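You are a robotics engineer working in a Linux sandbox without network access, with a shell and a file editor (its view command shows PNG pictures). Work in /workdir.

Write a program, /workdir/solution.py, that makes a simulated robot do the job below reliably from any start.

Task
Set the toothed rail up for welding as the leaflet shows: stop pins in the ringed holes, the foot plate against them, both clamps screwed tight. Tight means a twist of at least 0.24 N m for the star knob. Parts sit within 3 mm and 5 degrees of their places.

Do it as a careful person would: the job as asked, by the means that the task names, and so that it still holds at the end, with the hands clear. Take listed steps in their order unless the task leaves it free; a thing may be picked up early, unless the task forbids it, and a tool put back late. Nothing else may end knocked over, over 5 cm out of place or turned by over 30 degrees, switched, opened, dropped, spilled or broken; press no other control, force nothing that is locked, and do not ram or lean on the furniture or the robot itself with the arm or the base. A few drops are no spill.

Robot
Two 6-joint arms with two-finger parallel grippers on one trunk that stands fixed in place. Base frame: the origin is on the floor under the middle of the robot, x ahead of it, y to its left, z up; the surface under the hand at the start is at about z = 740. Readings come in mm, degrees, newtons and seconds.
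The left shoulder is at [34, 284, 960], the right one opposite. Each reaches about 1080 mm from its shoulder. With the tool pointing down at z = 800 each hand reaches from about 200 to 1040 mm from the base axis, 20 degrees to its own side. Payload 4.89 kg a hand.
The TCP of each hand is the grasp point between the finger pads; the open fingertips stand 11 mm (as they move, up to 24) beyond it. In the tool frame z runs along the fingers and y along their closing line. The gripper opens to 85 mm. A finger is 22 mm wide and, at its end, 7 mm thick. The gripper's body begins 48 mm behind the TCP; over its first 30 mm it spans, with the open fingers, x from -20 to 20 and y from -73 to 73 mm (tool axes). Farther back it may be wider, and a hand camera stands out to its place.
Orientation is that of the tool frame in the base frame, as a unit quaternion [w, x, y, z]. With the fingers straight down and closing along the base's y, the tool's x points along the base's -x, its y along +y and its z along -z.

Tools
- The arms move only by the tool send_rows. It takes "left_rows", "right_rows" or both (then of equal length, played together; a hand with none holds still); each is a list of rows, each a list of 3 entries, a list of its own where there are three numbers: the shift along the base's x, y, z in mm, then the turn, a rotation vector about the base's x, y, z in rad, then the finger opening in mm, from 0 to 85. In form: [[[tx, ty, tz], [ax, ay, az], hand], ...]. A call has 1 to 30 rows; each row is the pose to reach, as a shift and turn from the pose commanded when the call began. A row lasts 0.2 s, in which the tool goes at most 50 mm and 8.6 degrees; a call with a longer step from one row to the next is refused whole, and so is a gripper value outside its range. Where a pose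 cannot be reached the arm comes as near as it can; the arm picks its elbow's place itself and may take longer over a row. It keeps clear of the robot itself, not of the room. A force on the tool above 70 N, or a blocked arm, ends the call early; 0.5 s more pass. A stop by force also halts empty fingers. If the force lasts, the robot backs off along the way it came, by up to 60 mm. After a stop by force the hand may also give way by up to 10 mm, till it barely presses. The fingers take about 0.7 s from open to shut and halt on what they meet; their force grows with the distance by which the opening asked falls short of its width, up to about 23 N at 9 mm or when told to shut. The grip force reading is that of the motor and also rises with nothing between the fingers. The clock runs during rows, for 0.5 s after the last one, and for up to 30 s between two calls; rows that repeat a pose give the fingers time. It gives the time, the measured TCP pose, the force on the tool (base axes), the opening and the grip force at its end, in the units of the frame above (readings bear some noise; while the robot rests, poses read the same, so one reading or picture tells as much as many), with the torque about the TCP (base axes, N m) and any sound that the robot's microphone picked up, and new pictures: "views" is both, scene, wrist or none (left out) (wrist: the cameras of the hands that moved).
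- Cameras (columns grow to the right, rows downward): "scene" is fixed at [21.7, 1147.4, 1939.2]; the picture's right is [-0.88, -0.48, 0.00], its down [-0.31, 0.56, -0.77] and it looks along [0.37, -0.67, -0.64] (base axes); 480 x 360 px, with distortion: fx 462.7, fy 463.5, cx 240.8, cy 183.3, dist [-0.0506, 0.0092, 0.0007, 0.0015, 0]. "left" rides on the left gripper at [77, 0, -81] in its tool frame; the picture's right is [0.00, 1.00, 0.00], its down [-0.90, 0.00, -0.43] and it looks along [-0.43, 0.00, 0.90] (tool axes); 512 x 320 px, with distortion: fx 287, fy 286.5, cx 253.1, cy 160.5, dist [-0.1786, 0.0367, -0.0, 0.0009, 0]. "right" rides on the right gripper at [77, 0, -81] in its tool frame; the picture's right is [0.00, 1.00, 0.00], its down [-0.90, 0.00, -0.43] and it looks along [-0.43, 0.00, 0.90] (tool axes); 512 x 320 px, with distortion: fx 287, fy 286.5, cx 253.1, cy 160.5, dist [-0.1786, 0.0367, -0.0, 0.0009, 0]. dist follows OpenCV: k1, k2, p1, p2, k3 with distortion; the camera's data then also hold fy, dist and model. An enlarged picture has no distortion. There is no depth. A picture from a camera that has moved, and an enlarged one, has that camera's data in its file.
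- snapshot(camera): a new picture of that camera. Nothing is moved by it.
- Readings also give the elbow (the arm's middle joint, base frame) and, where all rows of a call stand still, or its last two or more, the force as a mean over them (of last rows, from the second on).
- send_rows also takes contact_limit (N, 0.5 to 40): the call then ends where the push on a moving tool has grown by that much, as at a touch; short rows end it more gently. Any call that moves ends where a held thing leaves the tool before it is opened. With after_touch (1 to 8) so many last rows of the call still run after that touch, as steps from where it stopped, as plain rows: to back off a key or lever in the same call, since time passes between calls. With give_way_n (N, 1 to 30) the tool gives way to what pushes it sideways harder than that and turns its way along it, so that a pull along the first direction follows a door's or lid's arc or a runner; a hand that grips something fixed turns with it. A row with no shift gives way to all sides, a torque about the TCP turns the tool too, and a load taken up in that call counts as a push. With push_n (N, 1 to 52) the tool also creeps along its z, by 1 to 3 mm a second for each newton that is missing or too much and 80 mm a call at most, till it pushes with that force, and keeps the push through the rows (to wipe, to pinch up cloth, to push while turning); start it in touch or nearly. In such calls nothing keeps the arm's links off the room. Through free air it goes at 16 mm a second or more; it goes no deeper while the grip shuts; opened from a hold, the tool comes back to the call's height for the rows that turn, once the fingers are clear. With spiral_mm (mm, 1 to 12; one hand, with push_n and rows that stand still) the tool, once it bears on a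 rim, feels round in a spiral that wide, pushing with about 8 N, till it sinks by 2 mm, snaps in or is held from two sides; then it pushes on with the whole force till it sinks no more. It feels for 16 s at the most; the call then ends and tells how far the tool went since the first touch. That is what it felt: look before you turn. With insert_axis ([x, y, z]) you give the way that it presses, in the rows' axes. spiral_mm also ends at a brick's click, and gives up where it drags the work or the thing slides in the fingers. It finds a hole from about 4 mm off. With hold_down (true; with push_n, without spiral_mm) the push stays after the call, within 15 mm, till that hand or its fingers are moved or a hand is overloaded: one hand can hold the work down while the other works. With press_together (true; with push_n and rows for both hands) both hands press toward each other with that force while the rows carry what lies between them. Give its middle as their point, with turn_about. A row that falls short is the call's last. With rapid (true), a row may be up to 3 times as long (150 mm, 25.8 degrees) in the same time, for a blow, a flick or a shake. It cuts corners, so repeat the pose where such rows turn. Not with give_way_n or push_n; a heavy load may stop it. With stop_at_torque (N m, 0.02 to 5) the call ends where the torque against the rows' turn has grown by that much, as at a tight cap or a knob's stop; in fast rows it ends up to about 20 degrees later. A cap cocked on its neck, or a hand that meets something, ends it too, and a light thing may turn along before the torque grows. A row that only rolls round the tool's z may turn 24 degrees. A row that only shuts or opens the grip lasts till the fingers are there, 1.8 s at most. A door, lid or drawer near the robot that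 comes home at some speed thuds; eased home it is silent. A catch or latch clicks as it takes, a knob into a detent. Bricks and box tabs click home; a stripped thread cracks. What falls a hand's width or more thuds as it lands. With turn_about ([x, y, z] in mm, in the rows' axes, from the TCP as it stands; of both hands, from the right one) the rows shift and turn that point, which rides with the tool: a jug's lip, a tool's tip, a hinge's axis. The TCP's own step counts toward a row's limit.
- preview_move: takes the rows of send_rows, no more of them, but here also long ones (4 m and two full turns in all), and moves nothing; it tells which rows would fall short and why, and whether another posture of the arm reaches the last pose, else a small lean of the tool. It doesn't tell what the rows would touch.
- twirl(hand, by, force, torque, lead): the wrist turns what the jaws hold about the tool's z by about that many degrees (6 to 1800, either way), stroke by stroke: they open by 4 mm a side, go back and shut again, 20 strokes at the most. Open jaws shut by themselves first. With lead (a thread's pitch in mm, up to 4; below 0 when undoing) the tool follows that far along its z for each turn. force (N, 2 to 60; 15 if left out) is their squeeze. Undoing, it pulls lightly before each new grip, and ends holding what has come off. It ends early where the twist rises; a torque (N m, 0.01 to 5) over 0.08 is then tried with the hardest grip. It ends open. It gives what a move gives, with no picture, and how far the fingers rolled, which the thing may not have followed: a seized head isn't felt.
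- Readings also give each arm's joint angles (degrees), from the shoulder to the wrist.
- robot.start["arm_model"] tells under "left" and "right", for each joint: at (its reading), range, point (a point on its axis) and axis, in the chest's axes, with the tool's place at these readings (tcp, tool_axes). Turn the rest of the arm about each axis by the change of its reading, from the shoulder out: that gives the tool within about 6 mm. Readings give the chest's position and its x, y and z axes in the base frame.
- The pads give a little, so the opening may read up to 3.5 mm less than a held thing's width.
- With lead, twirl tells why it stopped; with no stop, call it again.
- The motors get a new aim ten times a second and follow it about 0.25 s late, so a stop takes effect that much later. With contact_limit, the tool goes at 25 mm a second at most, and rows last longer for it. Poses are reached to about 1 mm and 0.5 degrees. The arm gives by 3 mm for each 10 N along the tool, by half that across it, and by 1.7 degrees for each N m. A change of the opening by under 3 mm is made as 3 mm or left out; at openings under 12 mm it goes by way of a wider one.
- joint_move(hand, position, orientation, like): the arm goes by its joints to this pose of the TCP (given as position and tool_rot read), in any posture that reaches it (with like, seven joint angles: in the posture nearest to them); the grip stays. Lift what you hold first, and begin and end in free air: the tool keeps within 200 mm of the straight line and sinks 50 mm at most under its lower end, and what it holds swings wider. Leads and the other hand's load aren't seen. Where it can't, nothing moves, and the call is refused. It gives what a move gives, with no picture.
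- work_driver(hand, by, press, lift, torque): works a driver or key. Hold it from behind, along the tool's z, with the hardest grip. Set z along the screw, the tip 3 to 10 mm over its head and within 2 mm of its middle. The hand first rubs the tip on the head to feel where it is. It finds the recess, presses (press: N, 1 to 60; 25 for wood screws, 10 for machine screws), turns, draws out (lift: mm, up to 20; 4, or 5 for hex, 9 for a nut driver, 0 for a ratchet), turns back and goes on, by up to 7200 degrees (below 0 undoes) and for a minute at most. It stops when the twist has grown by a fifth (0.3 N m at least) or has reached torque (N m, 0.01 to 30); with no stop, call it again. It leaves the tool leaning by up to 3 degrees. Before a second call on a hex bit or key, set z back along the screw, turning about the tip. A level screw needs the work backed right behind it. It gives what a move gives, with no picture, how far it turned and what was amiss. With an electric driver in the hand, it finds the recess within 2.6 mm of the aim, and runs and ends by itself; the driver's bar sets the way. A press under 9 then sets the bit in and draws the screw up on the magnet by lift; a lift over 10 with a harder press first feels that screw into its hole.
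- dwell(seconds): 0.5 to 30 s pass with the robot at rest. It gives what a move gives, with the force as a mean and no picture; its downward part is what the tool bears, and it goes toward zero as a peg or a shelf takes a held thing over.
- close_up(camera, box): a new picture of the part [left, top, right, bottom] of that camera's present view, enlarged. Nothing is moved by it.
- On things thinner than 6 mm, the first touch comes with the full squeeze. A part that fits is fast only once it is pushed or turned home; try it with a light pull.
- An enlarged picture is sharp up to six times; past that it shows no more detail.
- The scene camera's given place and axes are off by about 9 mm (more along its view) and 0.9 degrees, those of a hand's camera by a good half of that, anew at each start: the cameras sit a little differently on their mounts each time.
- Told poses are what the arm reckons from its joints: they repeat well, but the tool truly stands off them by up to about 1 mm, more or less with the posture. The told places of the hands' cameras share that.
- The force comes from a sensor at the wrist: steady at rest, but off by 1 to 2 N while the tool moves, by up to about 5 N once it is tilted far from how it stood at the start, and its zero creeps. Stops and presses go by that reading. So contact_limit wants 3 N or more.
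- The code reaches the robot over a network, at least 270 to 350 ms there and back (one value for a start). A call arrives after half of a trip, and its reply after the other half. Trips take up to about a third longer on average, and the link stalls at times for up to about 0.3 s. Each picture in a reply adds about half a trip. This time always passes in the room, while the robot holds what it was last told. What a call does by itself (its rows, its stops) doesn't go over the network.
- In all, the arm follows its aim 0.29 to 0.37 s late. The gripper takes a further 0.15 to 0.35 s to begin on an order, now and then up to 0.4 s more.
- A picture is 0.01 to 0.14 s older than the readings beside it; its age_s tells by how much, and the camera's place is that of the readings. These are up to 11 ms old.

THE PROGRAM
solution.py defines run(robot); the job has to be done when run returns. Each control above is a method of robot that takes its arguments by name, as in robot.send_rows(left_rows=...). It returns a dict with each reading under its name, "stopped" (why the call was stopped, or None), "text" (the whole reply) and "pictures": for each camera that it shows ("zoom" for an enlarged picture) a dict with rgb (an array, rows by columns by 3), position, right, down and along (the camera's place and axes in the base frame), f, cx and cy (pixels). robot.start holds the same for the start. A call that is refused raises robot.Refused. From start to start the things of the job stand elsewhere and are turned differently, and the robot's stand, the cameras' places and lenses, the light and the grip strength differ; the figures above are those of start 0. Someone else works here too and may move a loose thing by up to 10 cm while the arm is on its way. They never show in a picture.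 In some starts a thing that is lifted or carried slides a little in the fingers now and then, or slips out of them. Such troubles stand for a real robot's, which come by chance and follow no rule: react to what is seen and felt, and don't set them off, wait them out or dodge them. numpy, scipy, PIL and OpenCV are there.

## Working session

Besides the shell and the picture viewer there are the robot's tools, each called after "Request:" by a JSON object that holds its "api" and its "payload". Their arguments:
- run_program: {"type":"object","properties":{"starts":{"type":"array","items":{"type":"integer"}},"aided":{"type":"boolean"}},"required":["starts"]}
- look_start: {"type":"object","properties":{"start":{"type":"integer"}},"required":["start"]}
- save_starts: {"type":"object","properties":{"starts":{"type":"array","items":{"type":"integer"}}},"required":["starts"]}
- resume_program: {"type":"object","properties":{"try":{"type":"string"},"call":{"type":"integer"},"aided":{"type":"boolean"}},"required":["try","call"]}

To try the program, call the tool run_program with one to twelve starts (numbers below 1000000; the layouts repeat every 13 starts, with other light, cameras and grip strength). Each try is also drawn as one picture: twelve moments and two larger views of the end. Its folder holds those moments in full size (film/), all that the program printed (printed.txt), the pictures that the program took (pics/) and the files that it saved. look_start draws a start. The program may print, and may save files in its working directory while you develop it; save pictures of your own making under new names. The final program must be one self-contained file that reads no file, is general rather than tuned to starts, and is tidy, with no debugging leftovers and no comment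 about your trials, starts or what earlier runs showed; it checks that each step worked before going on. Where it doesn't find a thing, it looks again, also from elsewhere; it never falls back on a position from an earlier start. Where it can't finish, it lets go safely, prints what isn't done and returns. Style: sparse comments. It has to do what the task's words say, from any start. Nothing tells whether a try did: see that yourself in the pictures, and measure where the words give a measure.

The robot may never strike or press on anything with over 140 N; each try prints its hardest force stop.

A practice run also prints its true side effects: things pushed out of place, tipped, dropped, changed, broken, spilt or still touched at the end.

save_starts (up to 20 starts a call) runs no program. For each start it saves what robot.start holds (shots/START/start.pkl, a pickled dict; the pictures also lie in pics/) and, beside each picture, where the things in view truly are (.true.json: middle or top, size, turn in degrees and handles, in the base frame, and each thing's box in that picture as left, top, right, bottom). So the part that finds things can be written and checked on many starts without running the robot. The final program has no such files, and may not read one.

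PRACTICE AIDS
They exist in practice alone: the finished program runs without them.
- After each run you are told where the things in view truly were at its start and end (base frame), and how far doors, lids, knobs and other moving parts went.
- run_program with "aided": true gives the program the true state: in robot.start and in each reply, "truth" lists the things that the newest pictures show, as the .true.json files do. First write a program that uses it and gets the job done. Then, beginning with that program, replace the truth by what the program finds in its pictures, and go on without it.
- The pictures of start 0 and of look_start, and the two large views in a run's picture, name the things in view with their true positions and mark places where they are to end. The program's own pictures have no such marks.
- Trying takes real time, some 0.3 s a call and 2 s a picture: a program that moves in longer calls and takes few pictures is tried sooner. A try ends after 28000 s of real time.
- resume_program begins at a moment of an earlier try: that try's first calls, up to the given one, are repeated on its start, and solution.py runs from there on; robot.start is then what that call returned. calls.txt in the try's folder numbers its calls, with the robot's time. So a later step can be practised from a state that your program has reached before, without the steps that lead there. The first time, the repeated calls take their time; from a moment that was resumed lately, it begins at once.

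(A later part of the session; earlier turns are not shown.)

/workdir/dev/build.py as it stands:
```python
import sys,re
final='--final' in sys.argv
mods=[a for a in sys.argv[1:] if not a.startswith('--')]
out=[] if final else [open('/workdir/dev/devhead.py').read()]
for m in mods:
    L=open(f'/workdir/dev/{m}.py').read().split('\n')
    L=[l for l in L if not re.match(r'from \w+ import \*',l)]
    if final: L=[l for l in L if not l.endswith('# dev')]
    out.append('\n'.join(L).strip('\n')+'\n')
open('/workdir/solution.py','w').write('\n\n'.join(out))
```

Request:
{"api": "run_program", "payload": {"starts": [26,27,28,29,30,31], "aided": true}}

```text
start 26: the program ran to its end; ended at 299 s after 149 calls; force stops 0; side effects: fu stop0 is still touched; picture: runs/014_start26/film.png
truly, at the start (base frame, mm): stop pin middle [904.0, -169.0, 752.0], turned -58.0 degrees; stop pin middle [877.0, -308.0, 752.0], turned -109.0 degrees; stop pin middle [988.0, -354.0, 759.0], turned -92.0 degrees; slotted foot plate middle [631.0, 235.0, 756.0], turned -84.0 degrees; toothed plate middle [778.0, 235.0, 776.0], turned -95.0 degrees; notched rib middle [721.0, 320.0, 767.0], turned -95.0 degrees; notched rib middle [714.0, 239.0, 767.0], turned -95.0 degrees; round-topped end plate middle [707.0, 157.0, 781.0], turned -95.0 degrees; strap clamp middle [590.0, -102.0, 747.0], turned -83.0 degrees; strap clamp middle [686.0, -359.0, 750.0], turned -92.0 degrees; star knob middle [579.0, -204.0, 752.0], turned 53.0 degrees; star knob middle [654.0, -305.0, 752.0], turned -37.0 degrees; plate rest middle [631.0, 238.0, 746.0], turned -84.0 degrees; batten middle [708.0, -330.0, 744.0], turned -92.0 degrees; plate holder middle [746.0, 236.0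, 751.0], turned -95.0 degrees; pin block middle [814.0, -266.0, 751.0], turned -111.0 degrees
truly, at the end (base frame, mm): stop pin middle [653.0, -285.0, 759.0], turned -15.0 degrees; stop pin middle [877.0, -308.0, 752.0], turned -109.0 degrees; stop pin middle [988.0, -354.0, 759.0], turned -92.0 degrees; slotted foot plate middle [631.0, 235.0, 756.0], turned -84.0 degrees; toothed plate middle [778.0, 235.0, 776.0], turned -95.0 degrees; notched rib middle [721.0, 320.0, 767.0], turned -95.0 degrees; notched rib middle [714.0, 239.0, 767.0], turned -95.0 degrees; round-topped end plate middle [707.0, 157.0, 781.0], turned -95.0 degrees; strap clamp middle [590.0, -102.0, 747.0], turned -83.0 degrees; strap clamp middle [686.0, -359.0, 750.0], turned -92.0 degrees; star knob middle [579.0, -204.0, 752.0], turned 53.0 degrees; star knob middle [656.0, -324.0, 754.0], turned -21.0 degrees; batten middle [708.0, -330.0, 744.0], turned -92.0 degrees; pin block middle [814.0, -266.0, 751.0], turned -111.0 degrees; plate rest middle [631.0, 238.0, 746.0], turned -84.0 degrees
SLID stop pin [-0.45  0.14  0.51 -0.    2.4   0.04] [0.46 0.63 0.65] 23.5 26
SLID stop pin [-0.3  -0.   -0.71  0.    7.84  0.02] [0.21 0.59 0.69] 23.5 27
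SLID stop pin [-1.41  0.01 -1.48  0.   15.95  0.01] [0.13 0.25 0.77] 23.5 28
SLID stop pin [-0.75 -0.04 -0.06 -0.    4.29 -0.01] [0.29 0.59 0.39] 23.5 29
spiral [-1.77 -1.72 -4.14 -0.16 -0.29 -0.13]
spiral [-1.53 -0.92 -3.19  0.37 -0.22 -0.18]
spiral [-1.94 -0.58 -3.92  0.83 -0.08 -0.22]
spiral [-1.7  -1.02 -4.03  0.35  0.16 -0.34]
Not done: the stop pin does not go in

start 27: the program ran to its end; ended at 588 s after 326 calls; force stops 0; side effects: none; picture: runs/014_start27/film.png
truly, at the start (base frame, mm): stop pin middle [760.0, -160.0, 759.0], turned 12.0 degrees; stop pin middle [795.0, -245.0, 759.0], turned 11.0 degrees; stop pin middle [505.0, -311.0, 759.0], turned -101.0 degrees; slotted foot plate middle [483.0, 370.0, 756.0], turned -101.0 degrees; toothed plate middle [680.0, 350.0, 776.0], turned -68.0 degrees; notched rib middle [591.0, 400.0, 767.0], turned -68.0 degrees; notched rib middle [621.0, 324.0, 767.0], turned -68.0 degrees; round-topped end plate middle [652.0, 248.0, 781.0], turned -68.0 degrees; strap clamp middle [615.0, -188.0, 750.0], turned -96.0 degrees; strap clamp middle [509.0, -192.0, 747.0], turned -179.0 degrees; star knob middle [420.0, -233.0, 752.0], turned 131.0 degrees; star knob middle [600.0, -343.0, 752.0], turned 130.0 degrees; pin block middle [688.0, -270.0, 751.0], turned -90.0 degrees; batten middle [632.0, -220.0, 744.0], turned -96.0 degrees; plate rest middle [483.0, 372.0, 746.0], turned -101.0 degrees; plate holder middle [651.0, 336.0, 751.0], turned -68.0 degrees
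truly, at the end (base frame, mm): stop pin middle [568.0, 145.0, 782.0], turned 14.0 degrees; stop pin middle [618.0, 95.0, 782.0], turned 12.0 degrees; stop pin middle [618.0, -5.0, 782.0], turned -101.0 degrees; slotted foot plate middle [582.0, 34.0, 781.0], turned -90.0 degrees; toothed plate middle [582.0, 40.0, 808.0], turned -90.0 degrees; notched rib middle [582.0, 11.0, 806.0], turned -180.0 degrees; notched rib middle [582.0, 81.0, 806.0], turned -180.0 degrees; round-topped end plate middle [582.0, -56.0, 813.0], turned -180.0 degrees; strap clamp middle [539.0, -30.0, 787.0], turned -90.0 degrees; strap clamp middle [539.0, 120.0, 787.0], turned -90.0 degrees; star knob middle [538.0, 120.0, 817.0], turned 135.0 degrees; star knob middle [538.0, -30.0, 817.0], turned 150.0 degrees; batten middle [632.0, -220.0, 744.0], turned -96.0 degrees; pin block middle [688.0, -270.0, 751.0], turned -90.0 degrees; plate rest middle [483.0, 372.0, 746.0], turned -101.0 degrees; leaflet middle [912.0, 15.0, 873.0], turned -89.0 degrees
SLID stop pin [ 0.8   0.02 -0.87  0.    0.32 -0.  ] [0.71 0.79 0.79] 23.5 28
SLID stop pin [ 0.6   0.04 -0.72  0.02 -0.08 -0.  ] [0.65 0.71 0.71] 23.5 34
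SLID stop pin [-0.52 -0.02  0.38  0.01 -0.66 -0.  ] [0.69 0.78 0.79] 23.5 35
SLID stop pin [ 0.78  0.1  -0.94  0.01 -0.03 -0.  ] [0.61 0.71 0.72] 23.5 41
SLID stop pin [-0.5   0.    0.34  0.01 -0.73  0.  ] [0.73 0.81 0.8 ] 23.5 42
SLID end plate [-0.6  -0.1   0.17  0.02 -0.55 -0.  ] [0.54 0.68 0.53] 48.1 63
SLID rib [-0.16  0.02  0.22 -0.02  0.04  0.01] [0.77 0.82 0.82] 48.1 75
SLID clamp [-0.99  0.43  0.76  0.01  0.28 -0.06] [0.74 0.89 0.89] 21.9 87

start 28: the program ran to its end; ended at 610 s after 338 calls; force stops 0; side effects: none; picture: runs/014_start28/film.png
truly, at the start (base frame, mm): stop pin middle [735.0, -172.0, 759.0], turned 45.0 degrees; stop pin middle [895.0, -279.0, 759.0], turned -129.0 degrees; stop pin middle [663.0, -385.0, 759.0], turned -77.0 degrees; slotted foot plate middle [540.0, 311.0, 756.0], turned -101.0 degrees; toothed plate middle [740.0, 377.0, 776.0], turned -84.0 degrees; notched rib middle [667.0, 450.0, 767.0], turned -84.0 degrees; notched rib middle [676.0, 368.0, 767.0], turned -84.0 degrees; round-topped end plate middle [685.0, 287.0, 781.0], turned -84.0 degrees; strap clamp middle [590.0, -164.0, 747.0], turned 17.0 degrees; strap clamp middle [557.0, -260.0, 747.0], turned 109.0 degrees; star knob middle [953.0, -332.0, 752.0], turned 153.0 degrees; star knob middle [588.0, -394.0, 752.0], turned 1.0 degrees; batten middle [690.0, -235.0, 744.0], turned -90.0 degrees; pin block middle [788.0, -270.0, 751.0], turned -90.0 degrees; plate holder middle [708.0, 372.0, 751.0], turned -84.0 degrees; plate rest middle [540.0, 313.0, 746.0], turned -101.0 degrees
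truly, at the end (base frame, mm): stop pin middle [668.0, 145.0, 782.0], turned 89.0 degrees; stop pin middle [718.0, 95.0, 782.0], turned -129.0 degrees; stop pin middle [718.0, -5.0, 782.0], turned -77.0 degrees; slotted foot plate middle [681.0, 33.0, 781.0], turned -90.0 degrees; toothed plate middle [681.0, 40.0, 808.0], turned -90.0 degrees; notched rib middle [681.0, 11.0, 806.0], turned -180.0 degrees; notched rib middle [681.0, 80.0, 806.0], turned -180.0 degrees; round-topped end plate middle [682.0, -57.0, 813.0], turned -180.0 degrees; strap clamp middle [639.0, 119.0, 787.0], turned -90.0 degrees; strap clamp middle [639.0, -30.0, 787.0], turned -90.0 degrees; star knob middle [638.0, -30.0, 817.0], turned 150.0 degrees; star knob middle [638.0, 120.0, 817.0], turned 15.0 degrees; batten middle [690.0, -235.0, 744.0], turned -90.0 degrees; pin block middle [788.0, -270.0, 751.0], turned -90.0 degrees; leaflet middle [986.0, 14.0, 873.0], turned -105.0 degrees; plate rest middle [540.0, 313.0, 746.0], turned -101.0 degrees
SLID stop pin [ 0.64  0.03 -0.64 -0.    0.18  0.  ] [0.77 0.83 0.83] 23.9 28
SLID stop pin [ 0.5   0.03 -0.57 -0.01  0.01 -0.  ] [0.75 0.81 0.81] 23.6 35
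SLID stop pin [-0.6   0.15  0.27  0.02 -0.32  0.  ] [0.65 0.7  0.7 ] 23.6 40
SLID stop pin [ 1.15 -0.04 -1.13 -0.01  0.59 -0.  ] [0.76 0.83 0.85] 23.6 42
SLID rib [-0.61  0.3   0.69 -0.01 -0.18 -0.08] [0.8  0.85 0.85] 47.9 69
seat rib [ 0.5  -0.34 19.43 -0.25  0.05  0.15]
seat rib [ 0.52 -0.44 19.59 -0.26  0.05  0.12]
spiral [-0.18  1.41 -0.16 -0.01 -0.23  0.08]
SLID clamp [-0.66 -0.12  0.4   0.01  0.72 -0.17] [0.64 0.81 0.82] 22.0 83

start 29: the program ran to its end; ended at 591 s after 336 calls; force stops 0; side effects: none; picture: runs/014_start29/film.png
truly, at the start (base frame, mm): stop pin middle [672.0, -362.0, 759.0], turned 145.0 degrees; stop pin middle [851.0, -374.0, 759.0], turned -15.0 degrees; stop pin middle [710.0, -573.0, 759.0], turned 59.0 degrees; slotted foot plate middle [486.0, 188.0, 756.0], turned -77.0 degrees; toothed plate middle [707.0, 265.0, 776.0], turned -101.0 degrees; notched rib middle [660.0, 356.0, 767.0], turned -101.0 degrees; notched rib middle [644.0, 276.0, 767.0], turned -101.0 degrees; round-topped end plate middle [629.0, 195.0, 781.0], turned -101.0 degrees; strap clamp middle [572.0, -282.0, 750.0], turned -106.0 degrees; strap clamp middle [556.0, -340.0, 750.0], turned -106.0 degrees; star knob middle [499.0, -404.0, 752.0], turned -21.0 degrees; star knob middle [497.0, -206.0, 752.0], turned 160.0 degrees; batten middle [584.0, -317.0, 744.0], turned -106.0 degrees; pin block middle [738.0, -370.0, 751.0], turned -90.0 degrees; plate rest middle [486.0, 190.0, 746.0], turned -77.0 degrees; plate holder middle [676.0, 270.0, 751.0], turned -101.0 degrees
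truly, at the end (base frame, mm): stop pin middle [618.0, 45.0, 782.0], turned 146.0 degrees; stop pin middle [668.0, -5.0, 782.0], turned -15.0 degrees; stop pin middle [668.0, -105.0, 782.0], turned 59.0 degrees; slotted foot plate middle [631.0, -66.0, 781.0], turned -90.0 degrees; toothed plate middle [631.0, -60.0, 808.0], turned -90.0 degrees; notched rib middle [632.0, -89.0, 806.0], turned -180.0 degrees; notched rib middle [631.0, -19.0, 806.0], turned -180.0 degrees; round-topped end plate middle [632.0, -156.0, 813.0], turned -180.0 degrees; strap clamp middle [589.0, 20.0, 787.0], turned -90.0 degrees; strap clamp middle [588.0, -130.0, 787.0], turned -90.0 degrees; star knob middle [588.0, -130.0, 817.0], turned -30.0 degrees; star knob middle [588.0, 20.0, 817.0], turned 135.0 degrees; batten middle [584.0, -317.0, 744.0], turned -106.0 degrees; pin block middle [738.0, -370.0, 751.0], turned -90.0 degrees; leaflet middle [891.0, 35.0, 873.0], turned -91.0 degrees; plate rest middle [486.0, 190.0, 746.0], turned -77.0 degrees
SLID stop pin [-0.44  0.06  0.23  0.01 -1.16  0.  ] [0.62 0.7  0.7 ] 23.6 34
SLID stop pin [-0.3   0.16  0.04  0.   -1.24  0.  ] [0.54 0.67 0.7 ] 23.6 41
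seat stop pin [ 0.58  0.11 12.46  0.05 -0.03 -0.15]
seat stop pin [ 0.63 -0.19  8.94  0.02 -0.01 -0.14]
SLID stop pin [ 1.    0.05 -0.99  0.01 -0.07 -0.  ] [0.65 0.77 0.76] 23.6 45
spiral [-0.83 -0.3   1.05  0.46 -0.3   0.55]
SLID foot plate [-0.24  0.62  0.88 -0.01 -0.48  0.26] [0.61 0.68 0.65] 50.0 52
SLID foot plate [-0.41  0.   -0.59  0.01  0.78 -0.18] [0.77 0.82 0.83] 50.0 53
SLID clamp [-0.42  0.04  0.16  0.    0.75  0.05] [0.76 0.86 0.86] 22.0 83
SLID clamp [ 0.74 -0.01 -0.38  0.01 -0.86  0.  ] [0.76 0.87 0.86] 22.0 84
SLID clamp [-0.75  0.41  0.43  0.01  0.69 -0.09] [0.69 0.9  0.82] 22.0 90
SLID clamp [ 0.7  -0.03 -1.11  0.01  0.3  -0.02] [0.77 0.86 0.88] 22.0 91
in hand star knob [-0.02 -0.07 -0.06 -0.   -0.05 -0.01] [0.23 0.26 0.26] 34.8 105

start 30: the program ran to its end; ended at 606 s after 351 calls; force stops 0; side effects: none; picture: runs/014_start30/film.png
truly, at the start (base frame, mm): stop pin middle [745.0, -187.0, 759.0], turned 61.0 degrees; stop pin middle [737.0, -252.0, 759.0], turned 137.0 degrees; stop pin middle [585.0, -458.0, 759.0], turned 86.0 degrees; slotted foot plate middle [464.0, 259.0, 756.0], turned -93.0 degrees; toothed plate middle [662.0, 204.0, 776.0], turned -115.0 degrees; notched rib middle [638.0, 304.0, 767.0], turned -115.0 degrees; notched rib middle [604.0, 229.0, 767.0], turned -115.0 degrees; round-topped end plate middle [569.0, 155.0, 781.0], turned -115.0 degrees; strap clamp middle [586.0, -262.0, 747.0], turned -121.0 degrees; strap clamp middle [571.0, -398.0, 750.0], turned -92.0 degrees; star knob middle [499.0, -294.0, 752.0], turned 92.0 degrees; star knob middle [756.0, -403.0, 752.0], turned -8.0 degrees; plate holder middle [633.0, 216.0, 751.0], turned -115.0 degrees; pin block middle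 [688.0, -370.0, 751.0], turned -90.0 degrees; plate rest middle [465.0, 261.0, 746.0], turned -93.0 degrees; batten middle [593.0, -369.0, 744.0], turned -92.0 degrees
truly, at the end (base frame, mm): stop pin middle [568.0, 46.0, 782.0], turned 59.0 degrees; stop pin middle [618.0, -5.0, 782.0], turned 138.0 degrees; stop pin middle [618.0, -105.0, 782.0], turned 87.0 degrees; slotted foot plate middle [581.0, -66.0, 781.0], turned -90.0 degrees; toothed plate middle [581.0, -59.0, 808.0], turned -90.0 degrees; notched rib middle [581.0, -89.0, 806.0], turned -180.0 degrees; notched rib middle [581.0, -19.0, 806.0], turned -180.0 degrees; round-topped end plate middle [582.0, -156.0, 813.0], turned -180.0 degrees; strap clamp middle [539.0, 20.0, 787.0], turned -90.0 degrees; strap clamp middle [540.0, -130.0, 787.0], turned -90.0 degrees; star knob middle [538.0, 20.0, 817.0], turned 75.0 degrees; star knob middle [538.0, -130.0, 817.0], turned -20.0 degrees; batten middle [593.0, -369.0, 744.0], turned -92.0 degrees; pin block middle [688.0, -370.0, 751.0], turned -90.0 degrees; plate rest middle [465.0, 261.0, 746.0], turned -93.0 degrees; leaflet middle [916.0, -192.0, 873.0], turned -95.0 degrees
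SLID stop pin [-0.26  0.09  0.27  0.01 -0.65  0.  ] [0.61 0.68 0.69] 23.9 26
SLID stop pin [ 0.89  0.05 -0.82  0.01  0.16 -0.  ] [0.59 0.68 0.65] 23.6 27
SLID stop pin [-0.51 -0.03  0.39 -0.   -0.68 -0.  ] [0.71 0.77 0.76] 23.6 28
SLID stop pin [-0.62  0.38  0.61  0.02 -0.41  0.  ] [0.56 0.63 0.62] 23.9 33
SLID stop pin [ 0.99  0.19 -1.07  0.03 -0.02 -0.  ] [0.53 0.66 0.67] 23.9 34
seat stop pin [-0.32  0.26 13.61 -0.2   0.01  0.12]
seat stop pin [-0.21  0.42 13.35 -0.21 -0.01  0.12]
spiral [-1.04  0.26  1.05  0.62 -0.46  0.77]
SLID stop pin [-0.59  0.12  0.22  0.   -0.51 -0.  ] [0.58 0.64 0.64] 23.9 43
SLID stop pin [ 0.85  0.11 -0.93  0.01  0.07 -0.  ] [0.56 0.69 0.69] 23.9 44
seat stop pin [-0.01 -0.14 13.64 -0.12 -0.11 -0.11]
seat stop pin [-0.06  0.17 13.9  -0.13 -0.1  -0.1 ]
spiral [-1.18  0.17  0.95  0.43 -0.68  0.42]
SLID toothed plate [0.57 0.12 4.14 0.02 0.46 0.12] [0.55 0.68 0.76] 4.8 63
SLID clamp [-1.01  0.28  0.91  0.    0.48  0.  ] [0.5  0.78 0.75] 22.0 87
SLID clamp [ 0.96  0.02 -0.88  0.01 -0.8  -0.09] [0.58 0.78 0.73] 22.0 88
SLID clamp [-1.25  0.34  0.81  0.    0.56 -0.03] [0.6  0.86 0.86] 22.0 94
SLID clamp [ 1.    0.01 -0.54  0.   -0.84 -0.03] [0.66 0.8  0.76] 22.0 95
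in hand star knob [-0.06  0.06 -0.09 -0.   -0.04  0.01] [0.21 0.23 0.23] 34.8 102
in hand star knob [ 0.15  0.    0.08 -0.01  0.02  0.02] [0.2  0.22 0.23] 34.8 103
in hand star knob [ 0.03  0.02  0.02  0.    0.01 -0.01] [0.1  0.14 0.15] 34.4 109
in hand star knob [0.02 0.03 0.01 0.   0.   0.  ] [0.04 0.08 0.08] 34.4 110

start 31: the program ran to its end; ended at 685 s after 400 calls; force stops 0; side effects: none; picture: runs/014_start31/film.png
truly, at the start (base frame, mm): stop pin middle [890.0, -62.0, 759.0], turned 108.0 degrees; stop pin middle [996.0, -117.0, 759.0], turned -94.0 degrees; stop pin middle [682.0, -307.0, 759.0], turned 62.0 degrees; slotted foot plate middle [617.0, 324.0, 756.0], turned -98.0 degrees; toothed plate middle [840.0, 350.0, 776.0], turned -62.0 degrees; notched rib middle [747.0, 392.0, 767.0], turned -62.0 degrees; notched rib middle [784.0, 319.0, 767.0], turned -62.0 degrees; round-topped end plate middle [822.0, 246.0, 781.0], turned -62.0 degrees; strap clamp middle [734.0, -112.0, 750.0], turned -103.0 degrees; strap clamp middle [721.0, -170.0, 750.0], turned -103.0 degrees; star knob middle [870.0, -363.0, 752.0], turned 49.0 degrees; star knob middle [671.0, -221.0, 752.0], turned 93.0 degrees; batten middle [748.0, -146.0, 744.0], turned -103.0 degrees; pin block middle [838.0, -220.0, 751.0], turned -90.0 degrees; plate rest middle [617.0, 326.0, 746.0], turned -98.0 degrees; plate holder middle [813.0, 334.0, 751.0], turned -62.0 degrees
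truly, at the end (base frame, mm): stop pin middle [718.0, 195.0, 782.0], turned 107.0 degrees; stop pin middle [768.0, 145.0, 782.0], turned -122.0 degrees; stop pin middle [768.0, 45.0, 782.0], turned 63.0 degrees; slotted foot plate middle [727.0, 84.0, 781.0], turned -89.0 degrees; toothed plate middle [727.0, 90.0, 808.0], turned -89.0 degrees; notched rib middle [727.0, 61.0, 806.0], turned -180.0 degrees; notched rib middle [725.0, 131.0, 806.0], turned -179.0 degrees; round-topped end plate middle [729.0, -10.0, 814.0], turned -179.0 degrees; strap clamp middle [688.0, 20.0, 787.0], turned -90.0 degrees; strap clamp middle [689.0, 169.0, 787.0], turned -90.0 degrees; star knob middle [688.0, 20.0, 817.0], turned 15.0 degrees; star knob middle [688.0, 170.0, 817.0], turned 75.0 degrees; batten middle [748.0, -146.0, 744.0], turned -103.0 degrees; pin block middle [838.0, -220.0, 751.0], turned -90.0 degrees; plate rest middle [617.0, 326.0, 746.0], turned -98.0 degrees; leaflet middle [1032.0, 142.0, 873.0], turned -89.0 degrees
SHORT ['right hand out of reach, approached as far as the arm can: row 14 (row 14: joint 3 at its end (1 is at the shoulder); short by 3.0 mm and 4.0 degrees)']
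SLID stop pin [ 0.65 -0.06 -0.67  0.   -0.08  0.  ] [0.76 0.85 0.85] 23.9 28
SLID stop pin [ 1.21  0.03 -1.16  0.01  0.25 -0.01] [0.5  0.62 0.74] 23.6 35
SLID stop pin [ 0.91 -0.06 -0.85 -0.    0.51  0.  ] [0.76 0.88 0.88] 23.9 42
SLID toothed plate [-0.93 -0.05 -0.54  0.03 -0.88 -0.08] [0.66 0.72 0.73] 4.7 56
SLID toothed plate [-0.27  0.1   1.29  0.06  0.82 -0.17] [0.53 0.61 0.61] 4.7 57
seat toothed plate [-0.74  0.49  6.53  0.19  0.24  0.2 ]
seat toothed plate [-0.5   0.37  6.33 -0.14 -0.   -0.19]
spiral [-1.47 -5.8   0.22 -0.07 -0.55 -0.27]
seat end plate [ 0.54 -0.99  5.27 -0.26 -0.14  0.17]
seat end plate [ 0.39 -0.52  5.45 -0.21 -0.17 -0.31]
SLID end plate [-0.84 -0.03 -0.2  -0.    7.91 -0.01] [0.32 0.41 0.68] 48.0 71
spiral [-2.55 -0.65 -1.46  7.4  -0.28  1.14]
seat rib [ 0.2  -0.69 40.71 -0.35 -0.12  0.03]
seat rib [-0.2  -0.46 40.58 -0.34 -0.11  0.03]
spiral [-0.01 -0.01 20.59 -0.21 -0.08  0.04]
seat rib [ 0.11  0.12 20.86 -0.28 -0.07  0.07]
spiral [ 1.88  0.23 -1.46  0.   -0.17  0.11]
SLID clamp [-0.7   0.36  1.04  0.   -0.39  0.09] [0.66 0.8  0.8 ] 22.0 94
SLID clamp [-0.12 -0.01 -0.26  0.01  0.93  0.03] [0.86 0.91 0.85] 22.0 95
SLID clamp [-0.68 -0.01  1.14  0.01 -0.32  0.  ] [0.73 0.86 0.86] 22.0 101
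SLID clamp [ 0.47 -0.08 -0.65  0.01  0.19  0.02] [0.84 0.89 0.89] 22.0 102
SLID clamp [-0.97  0.26  0.71  0.01  0.13 -0.21] [0.82 0.94 0.83] 22.0 108
```

```bash
cd /workdir/dev; wc -l *.py; cat mk.sh; cat devhead.py; cat geo.py parts.py
```

```text
  165 arm.py
   54 base.py
   10 build.py
   55 c1.py
    8 c2.py
   15 c3.py
    4 c4.py
   70 calib.py
   14 devhead.py
   17 e1.py
   46 e2.py
   15 e3.py
   47 fitting.py
  305 geo.py
  245 job.py
   12 mk.py
   59 parts.py
  123 plan.py
  132 sight.py
   29 t1.py
    6 t2.py
   41 t3.py
   26 t4.py
    2 t5.py
   25 t6.py
   44 viz.py
  142 work.py
 1711 total
cd /workdir/dev; python3 build.py geo parts arm calib fitting sight plan job work "$@" && python3 -c "import ast;ast.parse(open('/workdir/solution.py').read())" && wc -l /workdir/solution.py
import pickle as _pk, numpy as _np, builtins as _b
_np.set_printoptions(precision=2, suppress=True, linewidth=220)
_N = [0]
def log(*a, level=1):
    if level == 1: print(*a)
    with open('trace.txt', 'a') as f: print(*a, file=f)
def record(arm, pic):
    _N[0] += 1
    _pk.dump(dict(pic=pic, fix=arm.fix, base=arm.base, width=arm.width, table=arm.table), open('s%03d.pkl' % _N[0], 'wb'))
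    log('shot', _N[0], arm.name, level=2)
    return _N[0]
def extra(reply):
    return {k: v for k, v in reply.items() if not k.startswith(('left', 'right', 'chest', 'clock')) and k not in ('stopped', 'text', 'pictures', 'truth')}
_b.log, _b.record, _b.extra = log, record, extra
import collections
import functools
import itertools

import cv2
import numpy as np
from scipy.ndimage import gaussian_filter1d
from scipy.spatial.transform import Rotation

X, Y, Z = np.eye(3)
inv = np.linalg.inv
norm = np.linalg.norm


def turn(axis, degrees):
    return Rotation.from_rotvec(np.radians(degrees) * np.asarray(axis, float)).as_matrix()


def pose(p=(0, 0, 0), R=None):
    T = np.eye(4)
    T[:3, 3] = p
    if R is not None:
        T[:3, :3] = R
    return T


def twist(v):
    """Pose from a shift in mm and a rotation vector in degrees."""
    return pose(v[:3], Rotation.from_rotvec(np.radians(v[3:])).as_matrix())


def untwist(T):
    return np.r_[T[:3, 3], np.degrees(Rotation.from_matrix(T[:3, :3]).as_rotvec())]


def put(T, P):
    return np.asarray(P, float) @ T[:3, :3].T + T[:3, 3]


def unit(v):
    return v / np.maximum(norm(v, axis=-1, keepdims=True), 1e-9)


def heading(v):
    return float(np.degrees(np.arctan2(v[1], v[0])))


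def wrap(angle, period=360.0):
    return (angle + period / 2) % period - period / 2


def circle(radius, centre=(0, 0), n=36):
    a = np.arange(n) * 2 * np.pi / n
    return np.c_[np.cos(a), np.sin(a)] * radius + centre


def rect(x0, x1, y0, y1):
    return np.array([[x0, y0], [x1, y0], [x1, y1], [x0, y1]], float)


DOWN = np.diag([-1.0, 1.0, -1.0])
MOUNT = pose((77, 0, -81.5), turn(Z, 90) @ turn(X, -25.5))


class Shot:
    """One picture of a hand camera, placed in the world by that arm's calibration."""

    def __init__(self, pic, fix, base, width, table=None):
        self.rgb = np.asarray(pic['rgb'])[:, :, :3].astype(np.float32)
        self.tone = 10 * np.sqrt(self.rgb + 8)
        axes = np.stack([pic['right'], pic['down'], pic['along']], 1).astype(float)
        self.told = pose(pic['position'], Rotation.from_matrix(axes).as_matrix())
        self.f = np.array([pic['f'], pic.get('fy', pic['f'])], float)
        self.c = np.array([pic['cx'], pic['cy']], float) - 0.5
        self.dist = np.asarray(pic.get('dist', np.zeros(5)), float)
        self.size = np.array(self.rgb.shape[1::-1])
        self.width, self.table, self.colours = width, table, None
        self.correct(fix, base)

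    def correct(self, fix, base):
        self.T = base @ self.told @ fix
        self.tool = base @ self.told @ inv(MOUNT)
        self.eye = self.T[:3, 3]
        self.screens = [(fingers(round(self.width)), self.tool)]

    def pixel(self, Q):
        """Pixels of points given in the camera's frame."""
        z = np.maximum(Q[..., 2], 1e-3)
        x, y = np.clip(Q[..., 0] / z, -2.5, 2.5), np.clip(Q[..., 1] / z, -2.5, 2.5)
        k1, k2, p1, p2, k3 = self.dist
        r2 = x * x + y * y
        k = 1 + r2 * (k1 + r2 * (k2 + r2 * k3))
        u = x * k + 2 * p1 * x * y + p2 * (r2 + 2 * x * x)
        v = y * k + 2 * p2 * x * y + p1 * (r2 + 2 * y * y)
        return np.stack([u, v], -1) * self.f + self.c

    def project(self, P):
        return self.pixel(put(inv(self.T), P))

    def ray(self, uv):
        K = np.array([[self.f[0], 0, self.c[0]], [0, self.f[1], self.c[1]], [0, 0, 1]])
        xy = cv2.undistortPointsIter(np.asarray(uv, float).reshape(-1, 1, 2), K, self.dist, None, None,
                                     (cv2.TERM_CRITERIA_COUNT, 20, 0))[:, 0]
        return np.c_[xy, np.ones(len(xy))] @ self.T[:3, :3].T

    def at_height(self, uv, z):
        d = self.ray(uv)
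        return self.eye + d * ((z - self.eye[2]) / np.minimum(d[:, 2], -1e-3))[:, None]

    def inside(self, uv, margin=0):
        return np.all((uv >= margin) & (uv <= self.size - 1 - margin), axis=-1)

    def sample(self, uv, image=None):
        image = self.rgb if image is None else image
        flat = np.asarray(uv, np.float32).reshape(-1, 2)
        grid = np.resize(flat, (len(flat) // 1024 + 1, 1024, 2))
        out = cv2.remap(image, grid, None, cv2.INTER_LINEAR, borderMode=cv2.BORDER_REPLICATE)
        return out.reshape((-1,) + image.shape[2:])[:len(flat)].reshape(uv.shape[:-1] + image.shape[2:])


def along(loop, step, closed=True):
    """Evenly spaced points of a polygon, with the tangents there."""
    a = loop if closed else loop[:-1]
    d = (np.roll(loop, -1, 0) - loop)[:len(a)]
    length = norm(d, axis=1)
    ends = np.cumsum(length)
    n = max(int(ends[-1] / step), 2)
    s = (np.arange(n) + 0.5) * ends[-1] / n
    i = np.searchsorted(ends, s)
    t = d[i] / length[i, None]
    return a[i] + t * (s - ends[i] + length[i])[:, None], t


class Solid:
    """An outline with holes, extruded from z0 to z1 in its own frame."""
    CELL = 0.25

    def __init__(self, loops, z0, z1, frame=None, step=2.0, ends=(0, 1)):
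        self.loops, self.z, self.step = [np.asarray(l, float) for l in loops], (z0, z1), step
        self.frame = np.eye(4) if frame is None else frame
        self.low = self.loops[0].min(0) - 1
        size = ((self.loops[0].max(0) + 1 - self.low) / self.CELL).astype(int)
        mask = np.zeros(size[::-1], np.uint8)
        for k, loop in enumerate(self.loops):
            cv2.fillPoly(mask, [np.round((loop - self.low) / self.CELL * 8).astype(np.int32)], int(k == 0), shift=3)
        self.mask = cv2.erode(mask, np.ones((3, 3), np.uint8)).astype(bool)
        first = self.loops[0]
        self.outline = np.vstack([np.linspace(a, b, int(norm(b - a) / 25) + 1, endpoint=False)
                                  for a, b in zip(first, np.roll(first, -1, 0))])
        rims = [along(loop, step) for loop in self.loops]
        p, t = np.vstack([r[0] for r in rims]), np.vstack([r[1] for r in rims])
        self.rim = [(np.c_[p, np.full(len(p), self.z[e])], np.c_[t, np.zeros(len(p))]) for e in ends]

    def skin(self):
        """Points all over the surface."""
        face = np.argwhere(self.mask[::6, ::6])[:, ::-1] * 6 * self.CELL + self.low
        line = along(self.loops[0], 1.0)[0]
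        layers = [(face, z) for z in self.z] + [(line, z) for z in np.linspace(*self.z, int(self.z[1] - self.z[0]) + 2)]
        return put(self.frame, np.vstack([np.c_[p, np.full(len(p), z)] for p, z in layers]))

    def hides(self, P, eye):
        back = inv(self.frame)
        P, eye = put(back, P), put(back, eye)
        d = eye - P
        low = np.r_[self.low + 1, self.z[0] + 0.2]
        high = np.r_[self.loops[0].max(0), self.z[1] - 0.2]
        safe = np.where(np.abs(d) < 1e-9, 1e-9, d)
        a, b = (low - P) / safe, (high - P) / safe
        t0, t1 = np.maximum(np.minimum(a, b).max(1), 0), np.minimum(np.maximum(a, b).min(1), 1)
        hit = np.flatnonzero(t1 > t0)
        t = t0[hit, None] + (t1 - t0)[hit, None] * np.linspace(0.01, 0.99, 14)
        ij = np.round((P[hit, None, :2] + t[..., None] * d[hit, None, :2] - self.low) / self.CELL).astype(int)
        ij = np.clip(ij, 0, np.array(self.mask.shape[::-1]) - 1)
        out = np.zeros(len(P), bool)
        out[hit] = self.mask[ij[..., 1], ij[..., 0]].any(1)
        return out

    def edges(self, eye):
        """Rims, sharp corners and the outline of round sides, as points and tangents."""
        eye = put(inv(self.frame), eye)
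        found = list(self.rim)
        n = max(int((self.z[1] - self.z[0]) / self.step), 1)
        zs = self.z[0] + (np.arange(n) + 0.5) * (self.z[1] - self.z[0]) / n
        for loop in self.loops:
            after = unit(np.roll(loop, -1, 0) - loop)
            before, sight = np.roll(after, 1, 0), eye[:2] - loop
            sides = [t[:, 0] * sight[:, 1] - t[:, 1] * sight[:, 0] for t in (before, after)]
            corners = loop[((after * before).sum(1) < 0.85) | (sides[0] * sides[1] < 0)]
            P = np.c_[np.repeat(corners, n, 0), np.tile(zs, len(corners))]
            found.append((P, np.tile(Z, (len(P), 1))))
        return put(self.frame, np.vstack([f[0] for f in found])), np.vstack([f[1] for f in found]) @ self.frame[:3, :3].T


class Part:
    """Solids, plus marks: closed lines (loop, z) that only show."""

    def __init__(self, name, solids, marks=(), step=2.0, colour='grey', rests=()):
        self.name, self.solids, self.colour, self.rests = name, solids, colour, rests
        self.marks = [(np.c_[p, np.full(len(p), z)], np.c_[t, np.zeros(len(p))])
                      for loop, z in marks for p, t in [along(loop, step)]]
        self.hull = np.vstack([put(s.frame, np.c_[s.loops[0], np.full(len(s.loops[0]), z)])
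                               for s in solids for z in s.z])
        self.middle = (self.hull.min(0) + self.hull.max(0)) / 2
        self.radius = norm(self.hull - self.middle, axis=1).max()

    def skin(self):
        return np.vstack([s.skin() for s in self.solids])

    def hides(self, T, P, eye):
        back = inv(T)
        P, eye = put(back, P), put(back, eye)
        return np.any([s.hides(P, eye) for s in self.solids], axis=0)

    def visible(self, T, shot, others=(), margin=3):
        """The edges that a shot shows, in the part's frame."""
        found = [s.edges(put(inv(T), shot.eye)) for s in self.solids] + self.marks
        P, t = np.vstack([f[0] for f in found]), np.vstack([f[1] for f in found])
        W = put(T, P)
        keep = shot.inside(shot.project(W), margin)
        keep &= np.abs((unit(W - shot.eye) * (t @ T[:3, :3].T)).sum(1)) < 0.97
        for part, place in [(self, T), *shot.screens, *others]:
            if keep.any():
                keep[keep] = ~part.hides(place, W[keep], shot.eye)
        return P[keep], t[keep]


def normals(shot, W, t):
    uv = shot.project(W)
    d = unit(shot.project(W + 0.1 * t) - uv)
    return uv, np.stack([-d[:, 1], d[:, 0]], 1)


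def profiles(shot, uv, n, reach):
    """Edge strength across each edge point, every half pixel."""
    s = np.arange(-reach - 2, reach + 2.01, 0.5)
    line = uv[:, None] + s[:, None] * n[:, None]
    t = np.stack([n[:, 1], -n[:, 0]], 1)[:, None]
    tone = sum(shot.sample(line + k * t, shot.tone) for k in (-1.2, 0, 1.2)) / 3
    return s, 2 * norm(gaussian_filter1d(tone, 1.3, axis=1, order=1, mode='nearest'), axis=2)


def match(shot, uv, n, reach):
    """Offset of the likeliest edge along each normal, and its weight."""
    s, g = profiles(shot, uv, n, reach)
    mid = g[:, 1:-1]
    peak = (mid >= g[:, :-2]) & (mid > g[:, 2:]) & (np.abs(s[1:-1]) <= reach)
    merit = peak * np.sqrt(mid) * np.exp(-0.5 * (s[1:-1] / (0.6 * reach)) ** 2)
    k, rows = merit.argmax(1) + 1, np.arange(len(uv))
    a, b, c = g[rows, k - 1], g[rows, k], g[rows, k + 1]
    offset = s[k] + 0.25 * (a - c) / np.minimum(a - 2 * b + c, -1e-6)
    return offset, np.clip((b - 2.0) / 6.0, 0, 1) * (merit.max(1) > 0)


def solve(residual, weight, sigma, scale, start=None, rounds=4):
    """Robust Gauss-Newton; sigma is each parameter's prior spread about zero."""
    x = np.zeros(len(sigma)) if start is None else start.copy()
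    free = np.flatnonzero(sigma)
    r = residual(x)
    J = np.stack([(residual(x + 1e-3 * np.eye(len(x))[k]) - r) / 1e-3 for k in free], 1)
    prior = 1 / np.asarray(sigma, float)[free] ** 2
    step = np.zeros(len(free))
    for _ in range(rounds):
        w = weight / (1 + ((r + J @ step) / scale) ** 2) ** 2 / scale ** 2
        step = -np.linalg.solve(J.T @ (J * w[:, None]) + np.diag(prior), J.T @ (w * r) + prior * x[free])
    x[free] += step
    return x


def tip(width):
    """How far the fingertips stand beyond the TCP at an opening."""
    return np.sqrt(57.0 ** 2 - (width / 2 - 5.5) ** 2) - 32.3


def box(x0, x1, y0, y1, z0, z1, **options):
    return Solid([rect(x0, x1, y0, y1)], z0, z1, **options)


def finger_boxes(width):
    h, e = width / 2, tip(width)
    half = [(11, h, h + 7, e - 38, e), (11, h + 5, h + 14, e - 46, e - 6), (14, h + 3, h + 32, e - 58, e - 43),
            (14, h + 3, (h + 32 + max(68, h + 33)) / 2, e - 72, e - 56), (20, 8, max(68, h + 33), -95, e - 70)]
    return [(-x, x, *sorted((side * y0, side * y1)), z0, z1) for x, y0, y1, z0, z1 in half for side in (-1, 1)]


@functools.lru_cache(None)
def fingers(width):
    """The fingers, a little too large, as something that hides the view."""
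    return Part('fingers', [box(x0 - 1.5, x1 + 1.5, y0 - 0.8, y1 + 0.8, z0, z1 + 1.5, step=50)
                            for x0, x1, y0, y1, z0, z1 in finger_boxes(width)[:6]])


@functools.lru_cache(None)
def hand_points(width):
    """Points all over the hand and wrist, in the tool's frame."""
    rest = [(-20, 20, -45, 45, -100, -48), (-38, 38, -38, 38, -200, -98), (62, 100, -22, 22, -120, -80),
            (-57, -32, -20, 20, -124, -84), (-60, 60, -60, 60, -300, -190)]
    points = []
    for k, b in enumerate(finger_boxes(width) + rest):
        step = 2.5 if k < 4 else 6 if k < 14 else 20
        b = np.array(b) + (k >= 4) * np.tile([-2, 2], 3)
        G = np.stack(np.meshgrid(*[np.linspace(b[i], b[i + 1], int((b[i + 1] - b[i]) / step) + 2)
                                   for i in (0, 2, 4)]), -1).reshape(-1, 3)
        points.append(G[((G == b[::2]) | (G == b[1::2])).any(1)])
    return np.vstack(points)
from geo import *  # dev


TABLE_Z = 740.0
FIXTURE_HEIGHT = 36.6
RINGS = np.array([[-125, -25, 0], [-75, 25, 0], [25, 25, 0]], float)
STUDS = np.array([[-100, -55, 0], [50, -55, 0]], float)
STUD_TOP = 30.0
UPRIGHT = pose(R=turn(X, 90))
Rest = collections.namedtuple('Rest', 'R period raised stable')


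def plate(*loops):
    return Solid(loops, -2.5, 2.5, UPRIGHT)


def toothed_outline():
    line = [(-100, 0), (-82, 0), (-82, -7), (-62, -7), (-62, 0), (40, 0), (40, -7), (70, -7), (70, 0), (87, 0), (87, 42)]
    for x, notch in ((74.5, None), (39.9, 23), (5.3, None), (-29.3, -47), (-63.9, None)):
        line += [(x + 10.7, 42), (x + 6, 54), (x - 6, 54), (x - 10.7, 42)]
        if notch:
            line += [(notch + 3, 42), (notch + 3, 21), (notch - 3, 21), (notch - 3, 42)]
    return line + [(-100, 42)]


def star_outline():
    corners = [(r, 60 * k + a) for k in range(6) for r, a in ((20, -7.8), (20, 7.8), (15, 22.4), (15, 37.6))]
    return [r * turn(Z, a)[:2, 0] for r, a in corners]


def rest(axis=Z, angle=0.0, period=360.0, raised=0.0, stable=True):
    """A way to rest: a part's tilt, the turn after which it looks the same, and its height over the surface."""
    return Rest(turn(axis, angle), period, raised, stable)


FIXTURE = Part('fixture', [box(-150, 150, -100, 100, -12, 0, step=4, ends=(1,))],
               marks=[(circle(r, c[:2]), 0.3) for c in RINGS for r in (12.3, 15.5)])
STUD = Part('stud', [Solid([circle(4)], 0, STUD_TOP)])
PIN = Part('stop pin', [Solid([circle(12)], 0, 23, step=1.5), Solid([circle(7.8)], -13.2, 0, step=1.5, ends=(0,))],
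           marks=[(circle(10.9), 24)], step=1.5, colour='brass', rests=[rest(period=1), rest(Y, 90), rest(Y, 180, 1)])
FOOT = Part('foot plate', [Solid([rect(-100, 100, -25, 25), rect(-82.5, -61.5, -3, 3), rect(39.5, 70.5, -3, 3),
                                  rect(86.5, 92.5, -10.5, 10.5)], 0, 8)], colour='steel', rests=[rest(raised=12, stable=False), rest()])
TOOTHED = Part('toothed plate', [plate(toothed_outline())], colour='steel', rests=[rest(X, 90), rest(X, -90)])
RIB = Part('rib', [plate([(-24, 0), (-3, 0), (-3, 21.5), (3, 21.5), (3, 0), (24, 0), (24, 36), (18, 42), (-18, 42),
                          (-24, 36)])], colour='steel', rests=[rest(X, 90)])
END = Part('end plate', [plate(np.vstack([[(-24, 0), (-10, 0), (-10, -7), (10, -7), (10, 0), (24, 0)],
                                          circle(24, (0, 40))[:19]]), circle(5, (0, 48)))], colour='steel', rests=[rest(X, 90)])
CLAMP = Part('clamp', [Solid([rect(-28, 30, -11, 11), circle(4.75)], 8, 20, step=1.5),
                       box(-28, -18, -11, 11, 0, 8, step=1.5, ends=(0,))], colour='red',
             rests=[rest(stable=False), rest(Y, 9.5), rest(X, 90), rest(X, -90), rest(X, 180)])
KNOB = Part('star knob', [Solid([star_outline()], 9, 25, step=1.5), Solid([circle(9)], 0, 9, step=1.5, ends=(0,))],
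            colour='dark', rests=[rest(period=60), rest(X, 180, 60)])
HOLDER = Part('plate holder', [box(-115, 115, -50, 50, 0, 6, step=4)] +
              [box(-115, 115, y - 5, y + 5, 6, 22, step=4, ends=(1,)) for y in (-40.3, -23.7, 23.7, 40.3)],
              colour='wood', rests=[rest(period=180)])
BLOCK = Part('pin block', [box(-85, 85, -22, 22, 0, 22, step=3)], colour='wood', rests=[rest(period=180)])
BATTEN = Part('batten', [box(-55, 55, -8, 8, 0, 8, step=3)], colour='wood', rests=[rest(period=180)])
LEAFLET = Part('leaflet', [Solid([[(0, 0), (193, 0), (193, 265)]], -210, 210, pose(R=turn(Z, 90) @ turn(X, 90)), step=20)])
PLATES = (TOOTHED, END, RIB)
```

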